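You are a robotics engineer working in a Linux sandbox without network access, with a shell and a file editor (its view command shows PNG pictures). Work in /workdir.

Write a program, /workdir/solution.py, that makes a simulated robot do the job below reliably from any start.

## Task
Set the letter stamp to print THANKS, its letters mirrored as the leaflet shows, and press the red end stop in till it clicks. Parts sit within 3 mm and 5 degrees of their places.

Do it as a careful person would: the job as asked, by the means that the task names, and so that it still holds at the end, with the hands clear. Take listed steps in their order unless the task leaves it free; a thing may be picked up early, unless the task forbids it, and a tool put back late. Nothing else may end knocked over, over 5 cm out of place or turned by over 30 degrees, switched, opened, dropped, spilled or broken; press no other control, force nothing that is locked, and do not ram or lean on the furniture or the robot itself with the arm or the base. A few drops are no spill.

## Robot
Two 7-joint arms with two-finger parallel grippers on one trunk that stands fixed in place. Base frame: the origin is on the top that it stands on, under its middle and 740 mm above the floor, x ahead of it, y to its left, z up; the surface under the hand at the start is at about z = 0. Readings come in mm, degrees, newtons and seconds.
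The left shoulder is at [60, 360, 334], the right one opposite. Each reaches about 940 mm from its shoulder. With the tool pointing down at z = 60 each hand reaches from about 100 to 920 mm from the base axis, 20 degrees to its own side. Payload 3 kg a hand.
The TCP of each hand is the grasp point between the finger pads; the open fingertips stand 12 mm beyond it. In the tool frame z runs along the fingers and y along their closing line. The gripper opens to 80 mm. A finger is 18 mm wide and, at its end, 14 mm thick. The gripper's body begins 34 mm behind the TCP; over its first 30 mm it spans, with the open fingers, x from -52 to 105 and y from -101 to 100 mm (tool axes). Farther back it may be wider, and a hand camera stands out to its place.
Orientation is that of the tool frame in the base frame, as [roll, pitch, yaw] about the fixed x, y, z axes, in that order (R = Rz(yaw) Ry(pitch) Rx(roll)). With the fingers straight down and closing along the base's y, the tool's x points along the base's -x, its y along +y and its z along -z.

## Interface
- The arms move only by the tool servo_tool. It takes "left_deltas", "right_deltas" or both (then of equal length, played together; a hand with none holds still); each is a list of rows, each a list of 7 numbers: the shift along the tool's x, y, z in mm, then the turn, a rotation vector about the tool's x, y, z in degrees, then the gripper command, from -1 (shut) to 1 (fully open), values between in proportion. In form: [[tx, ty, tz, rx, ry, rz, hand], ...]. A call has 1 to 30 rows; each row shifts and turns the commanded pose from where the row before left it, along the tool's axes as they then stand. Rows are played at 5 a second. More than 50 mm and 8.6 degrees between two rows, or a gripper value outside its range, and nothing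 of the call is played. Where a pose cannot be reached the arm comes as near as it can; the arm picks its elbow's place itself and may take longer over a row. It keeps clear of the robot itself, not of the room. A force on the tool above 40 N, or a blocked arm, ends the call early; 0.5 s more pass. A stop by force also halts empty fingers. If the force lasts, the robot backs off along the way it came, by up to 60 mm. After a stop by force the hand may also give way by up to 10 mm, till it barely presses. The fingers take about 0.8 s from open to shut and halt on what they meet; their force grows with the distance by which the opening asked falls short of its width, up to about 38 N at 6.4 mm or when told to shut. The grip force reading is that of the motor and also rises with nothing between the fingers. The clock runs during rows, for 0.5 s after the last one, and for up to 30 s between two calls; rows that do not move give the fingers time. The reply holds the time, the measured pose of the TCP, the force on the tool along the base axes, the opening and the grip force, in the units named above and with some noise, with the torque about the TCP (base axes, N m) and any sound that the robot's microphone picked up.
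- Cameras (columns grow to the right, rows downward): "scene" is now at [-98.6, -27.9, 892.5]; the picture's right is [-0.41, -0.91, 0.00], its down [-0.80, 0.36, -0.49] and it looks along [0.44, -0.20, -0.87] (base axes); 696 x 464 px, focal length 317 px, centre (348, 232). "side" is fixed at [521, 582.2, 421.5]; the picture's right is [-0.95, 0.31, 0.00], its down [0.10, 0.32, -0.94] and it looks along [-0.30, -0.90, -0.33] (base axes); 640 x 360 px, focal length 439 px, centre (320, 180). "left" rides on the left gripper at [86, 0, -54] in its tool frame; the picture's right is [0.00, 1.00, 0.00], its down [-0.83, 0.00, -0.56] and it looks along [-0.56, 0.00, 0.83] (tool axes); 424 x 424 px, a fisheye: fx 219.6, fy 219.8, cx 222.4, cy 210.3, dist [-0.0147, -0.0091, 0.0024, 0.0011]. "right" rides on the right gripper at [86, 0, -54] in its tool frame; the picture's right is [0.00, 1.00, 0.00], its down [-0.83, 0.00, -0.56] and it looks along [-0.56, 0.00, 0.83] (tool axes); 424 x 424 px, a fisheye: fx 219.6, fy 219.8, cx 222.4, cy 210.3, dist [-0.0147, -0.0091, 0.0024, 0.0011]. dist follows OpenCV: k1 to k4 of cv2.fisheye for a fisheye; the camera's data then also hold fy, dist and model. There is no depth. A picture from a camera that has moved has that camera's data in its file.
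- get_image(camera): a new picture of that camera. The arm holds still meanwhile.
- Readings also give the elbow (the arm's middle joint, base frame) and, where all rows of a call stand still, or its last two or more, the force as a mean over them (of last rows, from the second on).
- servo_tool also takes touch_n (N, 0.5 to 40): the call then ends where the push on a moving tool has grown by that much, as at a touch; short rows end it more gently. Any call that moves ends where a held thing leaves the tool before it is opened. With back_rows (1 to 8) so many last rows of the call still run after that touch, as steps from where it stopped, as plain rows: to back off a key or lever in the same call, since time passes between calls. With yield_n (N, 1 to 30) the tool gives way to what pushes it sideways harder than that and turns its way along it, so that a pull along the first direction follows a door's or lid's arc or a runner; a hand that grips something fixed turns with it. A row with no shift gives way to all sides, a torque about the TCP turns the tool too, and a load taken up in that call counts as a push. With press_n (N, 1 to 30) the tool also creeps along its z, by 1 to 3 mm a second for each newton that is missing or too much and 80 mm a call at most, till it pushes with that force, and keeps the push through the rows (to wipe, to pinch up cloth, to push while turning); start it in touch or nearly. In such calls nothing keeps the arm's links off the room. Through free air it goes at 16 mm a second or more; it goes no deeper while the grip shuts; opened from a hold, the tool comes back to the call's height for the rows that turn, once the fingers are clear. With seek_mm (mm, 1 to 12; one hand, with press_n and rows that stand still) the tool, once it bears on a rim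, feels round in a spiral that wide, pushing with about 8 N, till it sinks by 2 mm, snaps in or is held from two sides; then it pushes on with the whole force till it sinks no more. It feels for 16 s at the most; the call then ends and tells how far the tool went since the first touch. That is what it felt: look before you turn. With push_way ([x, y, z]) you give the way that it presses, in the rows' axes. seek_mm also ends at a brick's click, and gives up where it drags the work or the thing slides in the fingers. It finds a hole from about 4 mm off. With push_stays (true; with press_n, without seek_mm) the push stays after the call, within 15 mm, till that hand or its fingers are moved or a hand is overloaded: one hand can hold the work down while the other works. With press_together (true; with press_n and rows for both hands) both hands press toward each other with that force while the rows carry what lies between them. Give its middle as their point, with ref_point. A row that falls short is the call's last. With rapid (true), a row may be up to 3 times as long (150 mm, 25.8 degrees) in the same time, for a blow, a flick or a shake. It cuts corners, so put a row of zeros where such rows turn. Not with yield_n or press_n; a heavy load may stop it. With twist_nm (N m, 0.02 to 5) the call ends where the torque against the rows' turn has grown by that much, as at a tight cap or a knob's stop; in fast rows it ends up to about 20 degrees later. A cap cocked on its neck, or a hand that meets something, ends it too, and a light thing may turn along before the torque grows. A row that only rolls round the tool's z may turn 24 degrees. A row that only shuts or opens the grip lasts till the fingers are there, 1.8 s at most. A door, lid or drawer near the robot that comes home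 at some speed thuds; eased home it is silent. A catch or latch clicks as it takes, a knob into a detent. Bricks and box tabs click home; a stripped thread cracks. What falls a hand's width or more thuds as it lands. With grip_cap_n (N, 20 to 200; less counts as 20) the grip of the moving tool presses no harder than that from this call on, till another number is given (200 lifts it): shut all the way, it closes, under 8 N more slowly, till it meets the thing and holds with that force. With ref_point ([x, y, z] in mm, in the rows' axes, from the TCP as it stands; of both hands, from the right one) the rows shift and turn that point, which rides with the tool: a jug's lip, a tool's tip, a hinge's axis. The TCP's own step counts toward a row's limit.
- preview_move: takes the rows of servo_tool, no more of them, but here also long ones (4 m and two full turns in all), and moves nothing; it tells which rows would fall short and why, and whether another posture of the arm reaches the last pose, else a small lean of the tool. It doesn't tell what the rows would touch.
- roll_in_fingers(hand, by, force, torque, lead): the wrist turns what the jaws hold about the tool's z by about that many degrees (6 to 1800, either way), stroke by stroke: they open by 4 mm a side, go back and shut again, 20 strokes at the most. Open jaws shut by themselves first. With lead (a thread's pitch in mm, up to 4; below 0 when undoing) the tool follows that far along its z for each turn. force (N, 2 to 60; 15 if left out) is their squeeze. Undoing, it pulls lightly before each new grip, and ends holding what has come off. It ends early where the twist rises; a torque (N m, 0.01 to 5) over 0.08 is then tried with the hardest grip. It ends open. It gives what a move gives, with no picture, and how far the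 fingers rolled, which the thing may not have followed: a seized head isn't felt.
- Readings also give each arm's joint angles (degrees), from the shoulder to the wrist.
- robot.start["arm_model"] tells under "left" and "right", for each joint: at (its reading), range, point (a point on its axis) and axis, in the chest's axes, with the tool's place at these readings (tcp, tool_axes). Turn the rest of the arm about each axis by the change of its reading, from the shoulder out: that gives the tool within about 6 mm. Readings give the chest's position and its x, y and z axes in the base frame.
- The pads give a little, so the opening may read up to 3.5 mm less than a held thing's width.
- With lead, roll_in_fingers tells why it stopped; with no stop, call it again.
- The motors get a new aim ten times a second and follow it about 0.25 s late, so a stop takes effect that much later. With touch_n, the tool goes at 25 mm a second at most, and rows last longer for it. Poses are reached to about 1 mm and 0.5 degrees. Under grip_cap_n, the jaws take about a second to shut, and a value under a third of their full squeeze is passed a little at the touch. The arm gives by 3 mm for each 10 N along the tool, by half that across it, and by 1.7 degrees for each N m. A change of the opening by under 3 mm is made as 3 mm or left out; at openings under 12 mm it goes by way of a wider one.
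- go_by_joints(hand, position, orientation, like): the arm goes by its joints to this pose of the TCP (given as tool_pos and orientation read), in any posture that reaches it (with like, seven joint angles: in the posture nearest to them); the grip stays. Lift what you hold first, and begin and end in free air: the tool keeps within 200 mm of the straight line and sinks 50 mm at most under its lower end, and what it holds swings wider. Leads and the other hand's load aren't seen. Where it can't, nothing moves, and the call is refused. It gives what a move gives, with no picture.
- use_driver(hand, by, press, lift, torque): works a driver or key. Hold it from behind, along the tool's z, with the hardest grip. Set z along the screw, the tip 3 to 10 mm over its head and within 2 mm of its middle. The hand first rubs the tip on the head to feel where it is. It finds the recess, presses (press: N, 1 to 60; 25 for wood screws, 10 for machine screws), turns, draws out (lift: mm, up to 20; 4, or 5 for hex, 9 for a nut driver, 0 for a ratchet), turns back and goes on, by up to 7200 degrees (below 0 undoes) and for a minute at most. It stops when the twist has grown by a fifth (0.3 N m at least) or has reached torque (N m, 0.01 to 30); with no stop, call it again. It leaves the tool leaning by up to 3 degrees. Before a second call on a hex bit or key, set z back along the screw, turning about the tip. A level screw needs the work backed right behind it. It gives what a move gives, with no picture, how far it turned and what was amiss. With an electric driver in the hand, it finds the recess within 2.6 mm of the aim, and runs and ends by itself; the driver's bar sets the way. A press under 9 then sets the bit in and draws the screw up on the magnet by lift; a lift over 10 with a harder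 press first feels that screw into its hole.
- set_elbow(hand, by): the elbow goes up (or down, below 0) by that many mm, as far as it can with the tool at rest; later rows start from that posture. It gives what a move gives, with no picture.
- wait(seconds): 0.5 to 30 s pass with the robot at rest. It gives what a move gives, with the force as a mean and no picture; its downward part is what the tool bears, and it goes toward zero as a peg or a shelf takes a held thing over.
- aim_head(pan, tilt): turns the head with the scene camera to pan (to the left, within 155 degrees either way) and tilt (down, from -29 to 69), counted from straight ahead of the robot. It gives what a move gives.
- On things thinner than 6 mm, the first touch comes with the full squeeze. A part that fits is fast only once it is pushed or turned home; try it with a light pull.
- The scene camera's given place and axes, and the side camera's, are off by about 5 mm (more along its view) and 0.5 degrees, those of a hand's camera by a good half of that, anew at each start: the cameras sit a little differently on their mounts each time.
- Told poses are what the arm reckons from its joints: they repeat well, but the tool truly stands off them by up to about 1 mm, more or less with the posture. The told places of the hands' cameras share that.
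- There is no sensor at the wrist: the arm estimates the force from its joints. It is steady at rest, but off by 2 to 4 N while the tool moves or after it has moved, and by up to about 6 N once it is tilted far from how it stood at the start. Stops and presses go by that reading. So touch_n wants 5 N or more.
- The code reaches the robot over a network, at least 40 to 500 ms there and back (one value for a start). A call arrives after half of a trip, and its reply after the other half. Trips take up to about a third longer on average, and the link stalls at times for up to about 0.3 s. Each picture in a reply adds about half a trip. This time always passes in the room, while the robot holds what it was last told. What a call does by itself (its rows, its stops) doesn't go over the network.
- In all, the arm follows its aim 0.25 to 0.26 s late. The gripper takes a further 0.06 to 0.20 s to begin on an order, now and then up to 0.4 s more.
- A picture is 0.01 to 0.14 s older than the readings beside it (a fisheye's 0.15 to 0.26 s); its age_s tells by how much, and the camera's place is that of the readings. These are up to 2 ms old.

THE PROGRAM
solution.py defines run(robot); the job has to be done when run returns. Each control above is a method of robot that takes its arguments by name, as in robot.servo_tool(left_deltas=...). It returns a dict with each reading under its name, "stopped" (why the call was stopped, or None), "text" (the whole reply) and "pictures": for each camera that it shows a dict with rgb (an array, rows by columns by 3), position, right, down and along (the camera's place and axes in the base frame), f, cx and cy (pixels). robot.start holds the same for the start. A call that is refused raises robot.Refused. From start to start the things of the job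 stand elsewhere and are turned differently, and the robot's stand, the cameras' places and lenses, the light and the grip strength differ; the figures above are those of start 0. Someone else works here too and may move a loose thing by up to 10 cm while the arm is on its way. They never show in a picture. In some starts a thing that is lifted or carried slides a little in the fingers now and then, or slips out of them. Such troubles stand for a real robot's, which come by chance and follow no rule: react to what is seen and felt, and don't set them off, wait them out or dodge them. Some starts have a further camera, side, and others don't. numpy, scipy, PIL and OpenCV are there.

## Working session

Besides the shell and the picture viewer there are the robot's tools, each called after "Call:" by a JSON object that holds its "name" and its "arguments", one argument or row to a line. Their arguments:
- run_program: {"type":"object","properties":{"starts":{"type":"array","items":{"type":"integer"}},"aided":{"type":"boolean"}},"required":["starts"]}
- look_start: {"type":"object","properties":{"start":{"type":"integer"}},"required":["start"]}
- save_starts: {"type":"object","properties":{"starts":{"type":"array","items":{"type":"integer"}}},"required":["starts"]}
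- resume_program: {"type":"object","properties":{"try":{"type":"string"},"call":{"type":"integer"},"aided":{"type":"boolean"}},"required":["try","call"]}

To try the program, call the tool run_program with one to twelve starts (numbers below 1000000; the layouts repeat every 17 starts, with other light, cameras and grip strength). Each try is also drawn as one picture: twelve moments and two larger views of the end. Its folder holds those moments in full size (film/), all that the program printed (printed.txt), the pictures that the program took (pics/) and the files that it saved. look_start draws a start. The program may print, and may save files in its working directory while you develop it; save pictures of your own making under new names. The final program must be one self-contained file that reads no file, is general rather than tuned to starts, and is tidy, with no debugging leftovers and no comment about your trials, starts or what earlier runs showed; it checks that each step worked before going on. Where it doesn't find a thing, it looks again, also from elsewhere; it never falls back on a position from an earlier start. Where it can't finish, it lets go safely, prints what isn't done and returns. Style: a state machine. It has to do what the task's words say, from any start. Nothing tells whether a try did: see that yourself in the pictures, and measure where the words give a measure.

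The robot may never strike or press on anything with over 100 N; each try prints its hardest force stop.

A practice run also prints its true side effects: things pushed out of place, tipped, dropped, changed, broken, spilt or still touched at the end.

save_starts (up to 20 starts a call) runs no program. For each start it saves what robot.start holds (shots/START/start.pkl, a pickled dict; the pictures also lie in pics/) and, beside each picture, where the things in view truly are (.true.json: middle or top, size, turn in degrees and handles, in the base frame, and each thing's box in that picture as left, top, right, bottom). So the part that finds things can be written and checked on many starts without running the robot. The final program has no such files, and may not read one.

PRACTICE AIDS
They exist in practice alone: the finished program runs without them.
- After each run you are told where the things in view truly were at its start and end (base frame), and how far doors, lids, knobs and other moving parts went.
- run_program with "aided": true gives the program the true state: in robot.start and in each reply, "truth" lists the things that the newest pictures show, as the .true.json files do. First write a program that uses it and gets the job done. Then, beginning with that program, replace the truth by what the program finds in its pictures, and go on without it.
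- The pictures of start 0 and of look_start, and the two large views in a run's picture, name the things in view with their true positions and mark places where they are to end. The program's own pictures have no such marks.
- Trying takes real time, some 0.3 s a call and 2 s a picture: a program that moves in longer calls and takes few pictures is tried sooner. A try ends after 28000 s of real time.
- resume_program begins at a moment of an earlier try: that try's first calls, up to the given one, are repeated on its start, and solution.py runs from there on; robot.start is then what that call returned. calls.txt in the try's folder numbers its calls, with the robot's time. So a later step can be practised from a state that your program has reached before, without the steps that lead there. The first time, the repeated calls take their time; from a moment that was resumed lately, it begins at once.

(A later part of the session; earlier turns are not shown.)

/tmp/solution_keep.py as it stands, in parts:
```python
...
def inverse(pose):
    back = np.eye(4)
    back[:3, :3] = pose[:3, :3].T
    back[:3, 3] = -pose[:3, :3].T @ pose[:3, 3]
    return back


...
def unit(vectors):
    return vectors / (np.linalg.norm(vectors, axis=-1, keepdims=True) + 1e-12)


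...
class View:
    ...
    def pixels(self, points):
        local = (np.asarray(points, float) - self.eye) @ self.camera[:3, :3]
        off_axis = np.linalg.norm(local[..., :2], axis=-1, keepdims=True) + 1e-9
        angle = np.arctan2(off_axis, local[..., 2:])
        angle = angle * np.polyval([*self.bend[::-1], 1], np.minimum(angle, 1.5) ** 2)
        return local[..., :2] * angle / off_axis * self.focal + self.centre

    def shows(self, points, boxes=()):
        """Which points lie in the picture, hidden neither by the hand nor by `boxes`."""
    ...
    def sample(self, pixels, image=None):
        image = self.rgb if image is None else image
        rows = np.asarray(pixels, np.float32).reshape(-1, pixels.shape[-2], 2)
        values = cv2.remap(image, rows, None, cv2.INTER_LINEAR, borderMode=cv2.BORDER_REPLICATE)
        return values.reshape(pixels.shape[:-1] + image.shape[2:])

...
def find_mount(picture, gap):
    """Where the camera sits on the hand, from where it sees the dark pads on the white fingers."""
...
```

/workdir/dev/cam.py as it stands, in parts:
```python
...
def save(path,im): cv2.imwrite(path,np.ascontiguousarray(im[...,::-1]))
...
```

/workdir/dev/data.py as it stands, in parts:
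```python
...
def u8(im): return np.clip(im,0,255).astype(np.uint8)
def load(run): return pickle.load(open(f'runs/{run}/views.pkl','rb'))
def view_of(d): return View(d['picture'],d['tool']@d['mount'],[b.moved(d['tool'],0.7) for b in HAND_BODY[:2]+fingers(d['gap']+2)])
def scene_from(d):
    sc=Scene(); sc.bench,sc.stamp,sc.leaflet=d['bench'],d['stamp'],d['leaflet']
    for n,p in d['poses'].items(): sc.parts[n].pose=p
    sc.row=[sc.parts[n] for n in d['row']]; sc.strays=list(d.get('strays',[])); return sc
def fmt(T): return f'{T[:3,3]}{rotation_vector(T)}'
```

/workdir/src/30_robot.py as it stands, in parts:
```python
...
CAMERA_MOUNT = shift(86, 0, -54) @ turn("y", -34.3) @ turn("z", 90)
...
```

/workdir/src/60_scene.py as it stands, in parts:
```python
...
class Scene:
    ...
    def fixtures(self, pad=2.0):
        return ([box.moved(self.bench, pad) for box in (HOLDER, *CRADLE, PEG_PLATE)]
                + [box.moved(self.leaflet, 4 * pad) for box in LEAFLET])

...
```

View /workdir/v/a.png

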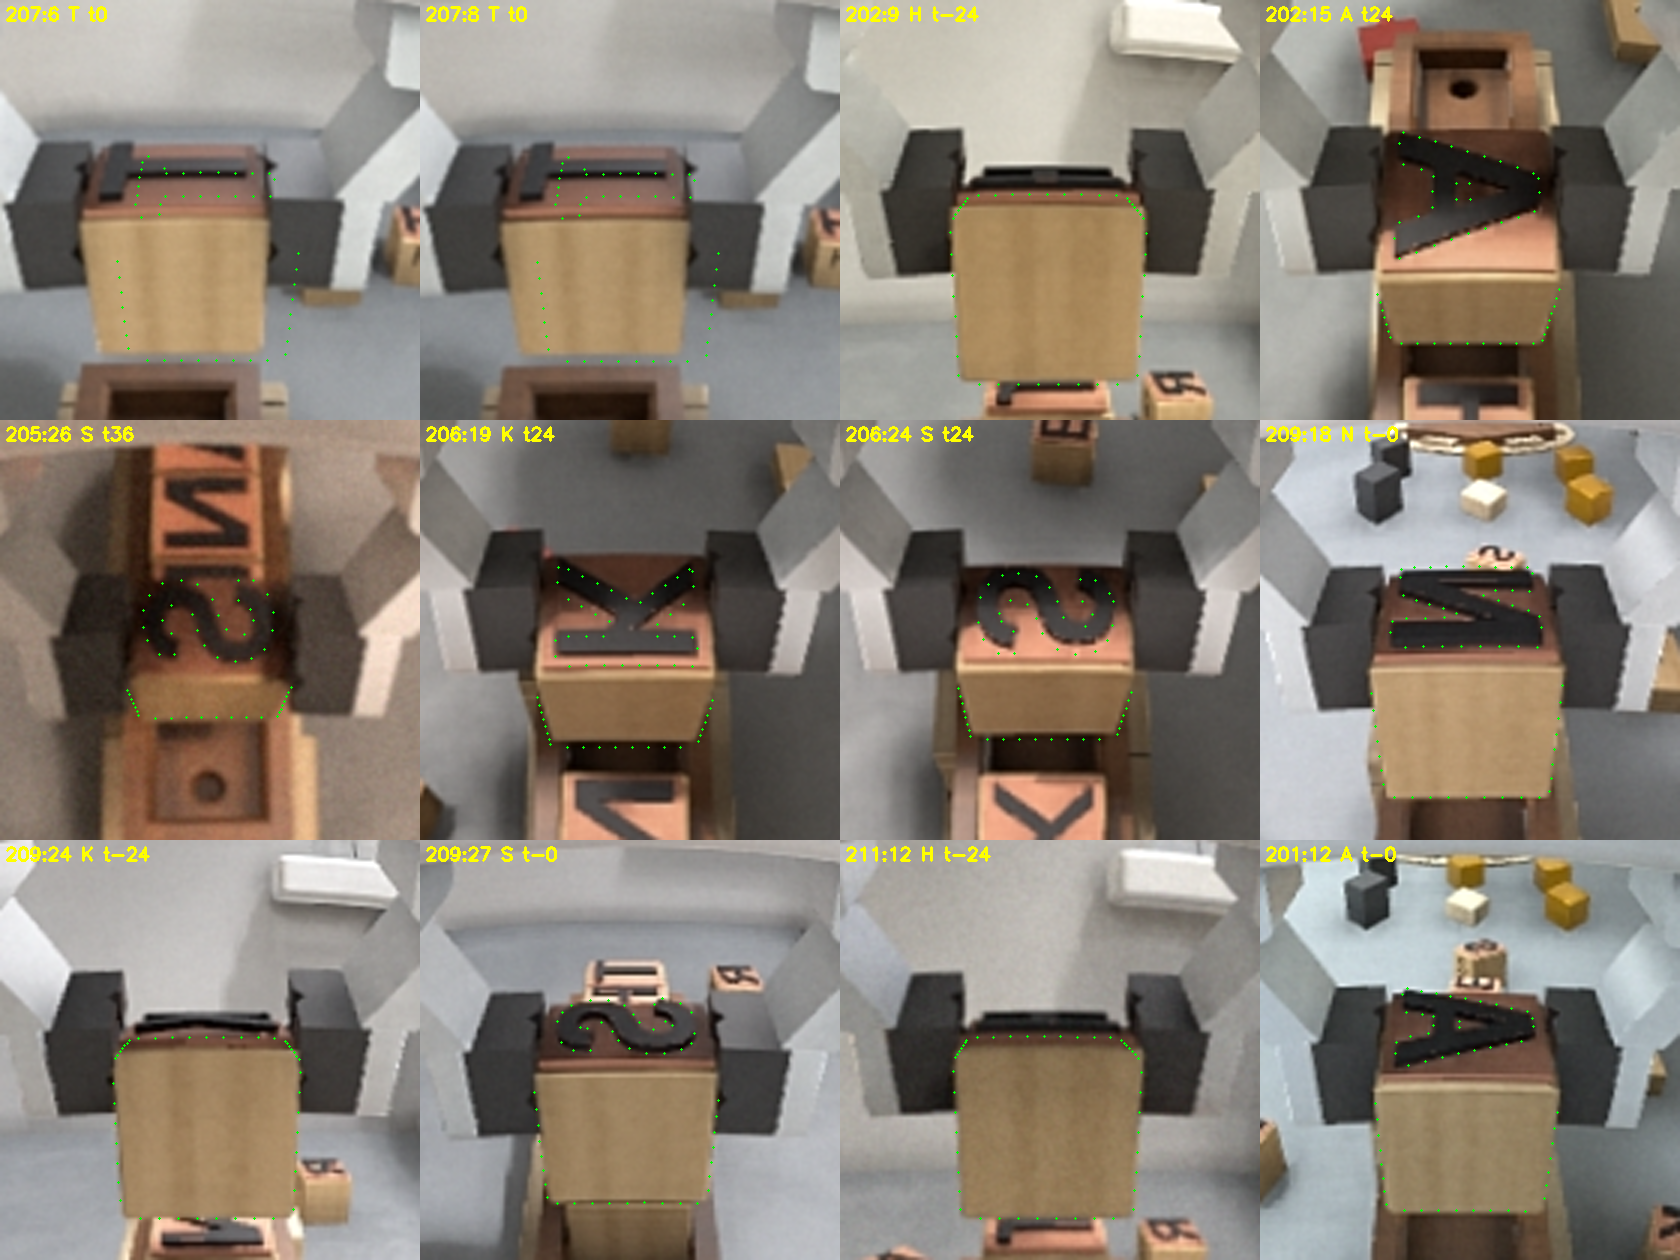

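```bash
cd /workdir && cat > dev/t15.py <<'E'
exec(open('dev/data.py').read())
for r in sorted(glob.glob('runs/010*')):
    V=load(r[5:]); ms={}
    for d in V: ms[d['side']]=d['mount']
    print(r,{s:fmt(inverse(CAMERA_MOUNT)@m) for s,m in ms.items()})
V=load('010_start207')
for d in V[:6]:
    m,s=find_mount(d['picture'],d['gap']); print(d['gap'],fmt(inverse(CAMERA_MOUNT)@m),s)
E
python3 dev/t15.py; ls runs/010_start207/pics | head; grep -nE "SETBACK|known|^SEARCH|look" runs/010_start200/trace.txt | head -40;  grep -nE "SETBACK|known|^SEARCH|look" runs/010_start210/trace.txt | head -40
```

```text
runs/010_start200 {'left': '[2.99 1.21 0.03][-0.    0.02  0.2 ]', 'right': '[0.69 2.22 2.49][-0. -0.  0.]'}
runs/010_start201 {'left': '[ 2.06 -2.   -1.95][ 0.01  0.   -0.08]'}
runs/010_start202 {'left': '[1.11 0.78 4.48][-0.    0.02  0.3 ]'}
runs/010_start203 {'left': '[5.33 0.11 0.45][ 0.    0.01 -0.15]', 'right': '[2.19 3.51 2.91][-0.01  0.   -0.16]'}
runs/010_start204 {'left': '[ 4.19 -1.83  0.55][0.   0.02 0.19]', 'right': '[3.5  0.62 0.69][-0.01  0.02  0.15]'}
runs/010_start205 {'left': '[-0.27  2.49 -1.05][-0.01 -0.    0.04]', 'right': '[ 1.21  0.47 -1.33][ 0.   -0.   -0.06]'}
runs/010_start206 {'left': '[2.05 0.78 0.65][-0.    0.02  0.11]', 'right': '[ 1.88 -2.57 -0.9 ][ 0.01 -0.   -0.13]'}
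runs/010_start207 {'left': '[0. 0. 0.][0. 0. 0.]'}
runs/010_start208 {'left': '[ 0.47 -1.27 -0.5 ][ 0.01 -0.   -0.07]'}
runs/010_start209 {'left': '[-0.46  0.21  3.15][-0.    0.02  0.18]'}
runs/010_start210 {'left': '[ 0.61  0.26 -3.37][-0.01 -0.01 -0.07]'}
runs/010_start211 {'left': '[ 2.68 -1.97  2.11][0.01 0.01 0.18]'}
80.0 [ 3.22 -4.35 -7.71][ 0.01  0.01 -0.  ] 0.5340909090909091
80.0 [ 0.54 -2.11 -2.88][0.   0.01 0.13] 0.4659090909090909
80.0 [-4.56  1.33  5.78][-0.   -0.02 -0.21] 0.9659090909090909
80.0 [ 0.45 -2.05 -2.72][0.   0.01 0.11] 0.5568181818181818
80.0 [ 0.01 -2.28 -2.25][ 0.   -0.01 -0.23] 0.5909090909090909
36.7 [-0.26 -3.68 -9.58][0.   0.   0.14] 0.5340909090909091
000_left.json
000_left.png
000_right.json
000_right.png
000_scene.json
000_scene.png
000_side.json
000_side.png
001_left.json
001_left.png
6:   look 0 (call 6)
12:   look 1 (call 12)
18:   look 2 (call 16)
21:   look 3 (call 19)
25:   look 4 (call 23)
26:  known {'T': (441.0, -49.0, 12.0, 57), 'H': (186.0, -437.0, 12.0, 89), 'A': (352.0, -539.0, 12.0, -140), 'N': (248.0, -329.0, 12.0, 78), 'K': (161.0, -234.0, 12.0, -75), 'S': (223.0, -210.0, 12.0, -49), 'E': (335.0, -63.0, 12.0, -93), 'R': (266.0, -477.0, 12.0, -86), 'end stop': (394.0, -218.0, 8.0, -178)} strays [array([ -39.5, -498.8,   12. ])]
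34:   look 5 (call 28)
45:   look 6 (call 36)
61:   look 7 (call 44)
80:   look 8 (call 56)
90:  SETBACK the right arm was stopped: stopped in row 22 (right hand): the held thing left the tool; the commanded pose is now the measured one
93:SEARCH cpu10
97:   look 9 (call 67)
100:   look 10 (call 70)
103:   look 11 (call 73)
106:   look 12 (call 76)
109:   look 13 (call 79)
112:   look 14 (call 82)
115:   look 15 (call 85)
118:   look 16 (call 88)
121:   look 17 (call 91)
125:   look 18 (call 95)
128:   look 19 (call 98)
131:   look 20 (call 101)
134:   look 21 (call 104)
135:  SETBACK the letter H was not found
138:SEARCH cpu19
141:   look 22 (call 107)
144:   look 23 (call 110)
147:   look 24 (call 113)
150:   look 25 (call 116)
153:   look 26 (call 119)
156:   look 27 (call 122)
159:   look 28 (call 125)
162:   look 29 (call 128)
165:   look 30 (call 131)
169:   look 31 (call 135)
173:   look 32 (call 139)
176:   look 33 (call 142)
179:   look 34 (call 145)
6:   look 0 (call 6)
11:   look 1 (call 11)
17:   look 2 (call 15)
20:   look 3 (call 18)
23:   look 4 (call 21)
24:  known {'T': (458.0, 114.0, 12.0, -111), 'H': (381.0, -321.0, 12.0, 76), 'A': (308.0, -324.0, 12.0, 14), 'N': (434.0, -108.0, 12.0, 83), 'K': (409.0, -378.0, 12.0, -176), 'S': (429.0, -256.0, 12.0, -111), 'E': (334.0, 38.0, 12.0, -97), 'R': (264.0, -377.0, 12.0, -87), 'end stop': (123.0, 12.0, 8.0, -10)} strays []
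32:   look 5 (call 26)
43:   look 6 (call 34)
59:   look 7 (call 42)
69:   look 8 (call 45)
80:   look 9 (call 53)
96:   look 10 (call 61)
106:   look 11 (call 65)
114:  SETBACK the left arm was stopped: stopped (left hand): the held thing left the tool; the commanded pose is now the measured one
117:SEARCH cpu9
120:   look 12 (call 73)
123:   look 13 (call 76)
126:   look 14 (call 79)
129:   look 15 (call 82)
133:   look 16 (call 86)
136:   look 17 (call 89)
140:   look 18 (call 93)
143:   look 19 (call 96)
146:   look 20 (call 99)
149:   look 21 (call 102)
152:   look 22 (call 105)
155:   look 23 (call 108)
158:   look 24 (call 111)
162:   look 25 (call 115)
165:   look 26 (call 118)
166:  SETBACK the letter A was not found
169:SEARCH cpu16
173:   look 27 (call 122)
176:   look 28 (call 125)
179:   look 29 (call 128)
183:   look 30 (call 132)
186:   look 31 (call 135)
189:   look 32 (call 138)
192:   look 33 (call 141)
196:   look 34 (call 145)
```

```bash
cd /workdir && sed -n 62,97p runs/010_start200/trace.txt | cut -c1-220; sed -n 104,118p runs/010_start210/trace.txt | cut -c1-220; cat > dev/t16.py <<'E'
exec(open('dev/data.py').read())
from PIL import Image
run=sys.argv[1]; P=np.array(list(map(float,sys.argv[2:5]))); V=load(run); ims=[]
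for i in range(int(sys.argv[5]),int(sys.argv[6])):
    d=V[i]; v=view_of(d)
    if not v.shows(P[None],scene_from(d).fixtures())[0]: continue
    dist=np.linalg.norm(P-v.eye)
    if dist>380: continue
    way=unit(P-v.eye); right=unit(np.cross(way,[0,0,1.])); 
    s=np.linspace(-30,30,260); g=P+s[None,:,None]*right+s[:,None,None]*np.cross(way,right)
    im=np.ascontiguousarray(u8(v.sample(v.pixels(g),np.asarray(d['picture']['rgb'],np.float32))))
    cv2.putText(im,f"{i} d{dist:.0f} el{np.degrees(np.arcsin(-way[2])):.0f}",(5,20),0,0.6,(255,255,0),2); ims.append(im)
c=6
while len(ims)%c: ims.append(0*ims[0])
Image.fromarray(np.vstack([np.hstack(ims[k:k+c]) for k in range(0,len(ims),c)])).save(sys.argv[7])
E
python3 dev/t16.py 010_start200 396 -301 12 9 22 v/a.png;python3 dev/t16.py 010_start210 308 -432 12 12 27 v/b.png; python3 -c "
from PIL import Image; import numpy as np
Image.fromarray(np.vstack([np.asarray(Image.open(f'v/{k}.png')) for k in 'ab'])).save('v/c.png')"
```

```text
  holder [ 325.9 -273.3    0.1] -89.98 share 0.96
    refine T 0.84->0.87
    refine T 0.57->0.59
  inslot T [-0.8  0.3  0.2][-0.9  0.3 -0.1]
CHOOSE cpu6
  plan H right stage tilt -18 [ 186.  -437.3   12. ] 89 up [0. 0. 1.] -> [ 426.2 -434.1   24.8] -18
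APPROACH cpu9
   #45 t72 l [ 546.  -193.   281.6] rel[-80.2 220.2 281.6] h-22 t25 gap37.0 F[-1.3  0.1  0.5] q[26, 27, 26, 100, -27, 31, -137]  
   #46 t74 l [635.3  16.7 462.4] rel[-289.8  309.5  462.4] h50 t17 gap37.0 F[0.3 0.6 1. ] q[20, 7, 14, 98, -18, 54, -92]  
   #47 t76 l [583.1 222.2 607.9] rel[-495.3  257.4  607.9] h115 t-5 gap37.0 F[ 0.9 -0.6  0.9] q[11, -12, 6, 96, -9, 77, -46]  
   #48 t79 l [425.6 360.2 709.2] rel[-633.4  100.   709.2] h180 t-15 gap37.0 F[ 0.1 -0.1  0. ] q[-1, -30, 1, 95, 0, 100, -1]  
   #49 t81 r [ 425.  -359.9  708.7] rel[ 86.7  99.1 708.7] h-180 t-15 gap35.1 F[ 0.8 -1.9  0.6] q[0, -30, 0, 95, 0, 100, 0]  
   #50 t83 r [ 630.3 -318.7  526.5] rel[ 45.6 304.4 526.5] h136 t-3 gap35.1 F[2.2 1.  1.2] q[-17, -16, 12, 122, 58, 49, 9]  
   REFUSED go_by_joints it found no way there; nothing moved
   #52 t90 r [ 470.4 -520.2  190.5] rel[247.  144.4 190.5] h41 t23 gap35.1 F[ 3.3 -2.3  0.9] q[-19, -2, 9, 148, 119, -2, 14]  
   #53 t92 r [ 274.  -451.2   67.6] rel[177.9 -51.9  67.6] h13 t-2 gap35.1 F[ 0.4 -0.4 -0.2] q[-37, 12, 31, 158, 139, -16, 20]  
   #54 t93 r [ 187.  -436.9   65.5] rel[ 163.6 -138.9   65.5] h-1 t-18 gap35.1 F[-0.4 -0.1  0.3] q[-43, 19, 30, 160, 148, -25, 21]  
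   #55 t94 r [ 187.3 -437.    65.3] rel[ 163.7 -138.6   65.3] h-1 t-18 gap35.1 F[-0.5 -0.3  0.2] q[-43, 19, 30, 160, 148, -25, 21]  
   look 8 (call 56)
GRIP cpu9
   #57 t95 r [ 185.1 -437.2   65. ] rel[ 163.9 -140.8   65. ] h1 t-18 gap35.1 F[-0.7  0.3  0.1] q[-42, 19, 30, 161, 147, -25, 21]  
   #58 t98 r [ 185.8 -437.3   24.7] rel[ 164.  -140.1   24.7] h1 t-18 gap35.1 F[-1.   0.5  0.4] q[-30, 26, 21, 160, 137, -18, 33]  
   #59 t99 r [ 185.7 -437.4   24.9] rel[ 164.1 -140.2   24.9] h1 t-18 gap22.6 F[-0.7  0.3  0.6] q[-30, 26, 21, 160, 137, -18, 33]  
   #60 t100 r [ 184.8 -436.9   65.2] rel[ 163.6 -141.1   65.2] h1 t-18 gap22.6 F[ 0.6 -0.8 -1.6] q[-42, 19, 31, 161, 147, -25, 21]  
CARRY cpu9
   #61 t102 r [ 217.2 -411.7   76.8] rel[ 138.4 -108.7   76.8] h11 t-16 gap22.6 F[-1.2 -0.3 -1.1] q[-41, 18, 36, 157, 153, -27, 10]  
   REFUSED go_by_joints it found no way there; nothing moved
   #63 t107 r [ 395.  -463.9  116.6] rel[190.7  69.  116.6] h117 t-11 gap0.0 F[ 1.7 -1.  -0.2] q[-33, 0, 31, 160, 103, 0, -44]  STOP stopped in row 22 (right hand): the held thing left the tool; the commanded pose is now
  SETBACK the right arm was stopped: stopped in row 22 (right hand): the held thing left the tool; the commanded pose is now the measured one
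RECOVER cpu10
CHOOSE cpu10
SEARCH cpu10
   #64 t110 r [ 499.8 -411.2  157.7] rel[138.  173.9 157.7] h154 t-5 gap0.0 F[ 2.1 -1.   0.4] q[-35, -1, 27, 151, 50, 26, -28]  
   #65 t112 r [ 464.  -464.4  185.2] rel[191.2 138.  185.2] h180 t15 gap0.0 F[ 0.8  0.2 -2.1] q[-38, -1, 24, 142, -4, 54, -11]  
   #66 t113 r [ 464.3 -464.   185.1] rel[190.8 138.3 185.1] h-180 t15 gap0.0 F[ 0.8  0.1 -2. ] q[-38, -1, 24, 142, -4, 54, -11]  
   look 9 (call 67)
   #63 t85 l [ 309.3 -323.5  124.7] rel[152.3 -15.8 124.7] h106 t0 gap37.3 F[-0.1  1.7 -0.9] q[50, 50, 27, 80, -25, 56, 9]  
   #64 t86 l [ 309.2 -323.4  124.8] rel[152.2 -15.9 124.8] h106 t0 gap37.3 F[ 0.1  1.4 -1.2] q[50, 49, 27, 80, -25, 56, 9]  
   look 11 (call 65)
GRIP cpu9
   #66 t88 l [ 309.2 -324.2   70.5] rel[153.  -15.9  70.5] h105 t0 gap37.3 F[-0.7  2.  -0.4] q[51, 55, 26, 79, -26, 52, 8]  
   #67 t90 l [ 309.5 -323.7   25.1] rel[152.5 -15.6  25.1] h105 t0 gap37.3 F[-0.3  0.2 -0.7] q[52, 60, 24, 77, -28, 49, 9]  
   #68 t92 l [ 309.5 -323.7   24.9] rel[152.5 -15.6  24.9] h105 t0 gap25.9 F[-0.3 -0.1 -0.6] q[52, 60, 24, 77, -28, 49, 9]  
   #69 t94 l [ 309.  -323.5  124.8] rel[152.3 -16.1 124.8] h105 t0 gap25.9 F[-0.8  0.4 -1.9] q[50, 49, 27, 81, -24, 56, 8]  
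CARRY cpu9
   #70 t96 l [ 275.7 -308.1  295.3] rel[136.7 -49.3 295.3] h68 t-7 gap0.0 F[-0.7 -0.9  0.7] q[50, 24, 27, 98, -23, 49, -24] heard: thud['heard'] STOP stopped (left hand): the held thing left the tool; the commanded pose 
  SETBACK the left arm was stopped: stopped (left hand): the held thing left the tool; the commanded pose is now the measured one
RECOVER cpu9
CHOOSE cpu9
SEARCH cpu9
   #71 t99 l [ 344.3 -308.5  185.3] rel[137.5  19.3 185.3] h-180 t15 gap0.0 F[0.4 0.8 0.3] q[51, 46, 18, 72, 1, 69, 65]  
```

View /workdir/v/c.png

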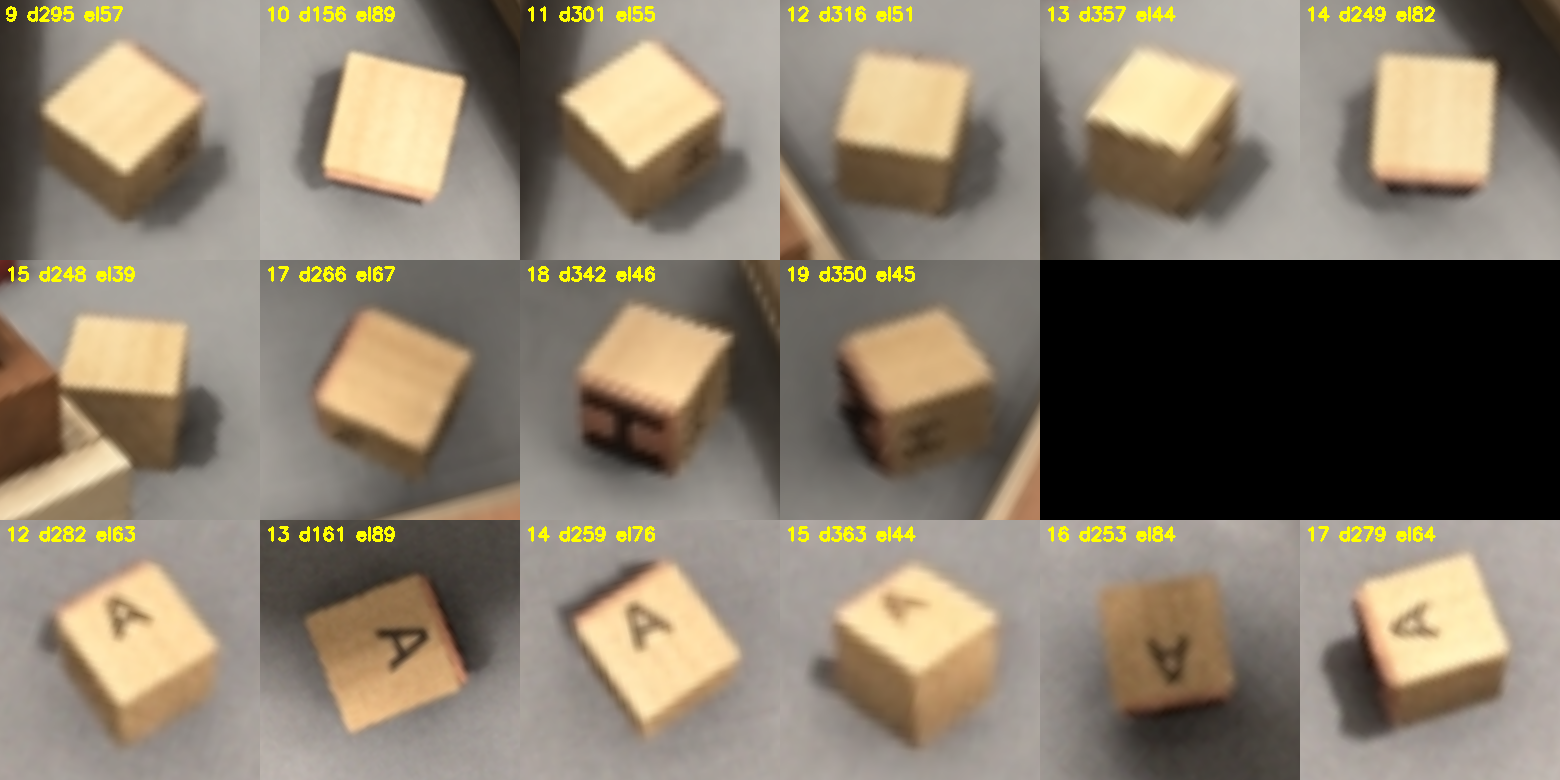

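```bash
cd /workdir && cp -r src dev/src_v2 && cat > dev/t17.py <<'E'
exec(open('dev/data.py').read())
from PIL import Image
ims=[]
def crop(d,P):
    v=view_of(d); way=unit(P-v.eye); right=unit(np.cross(v.camera[:3,1],way))
    s=np.linspace(-30,30,160); g=P+s[None,:,None]*right+s[:,None,None]*np.cross(way,right)
    r,gr,b=cv2.split(cv2.GaussianBlur(np.log(v.rgb+10),(0,0),0.6))
    h=v.sample(v.pixels(g),r-2*gr+b); h2=v.sample(v.pixels(g),r-b)
    return np.vstack([u8(v.sample(v.pixels(g))),u8(np.repeat(128+h[...,None]*400,3,2)),u8(np.repeat(h2[...,None]*300,3,2))])[:,::-1]
for a in '207:6 202:9 202:15 205:26 206:19 206:24 209:18 209:24 209:27 211:12'.split():
    r,i=a.split(':'); d=load('010_start'+r)[int(i)]; ims.append(crop(d,(d['tool']@inverse(d['hold']))[:3,3]))
V=load('010_start200')
for i in (10,14,17,18,19): ims.append(crop(V[i],np.array([396,-301,12.])))
V=load('010_start210')
for i in (12,13,14,16,17): ims.append(crop(V[i],np.array([308,-432,12.])))
c=10
Image.fromarray(np.vstack([np.hstack(ims[k:k+c]) for k in range(0,len(ims),c)])).save('v/a.png')
E
python3 dev/t17.py
```

```text
(no output)
```

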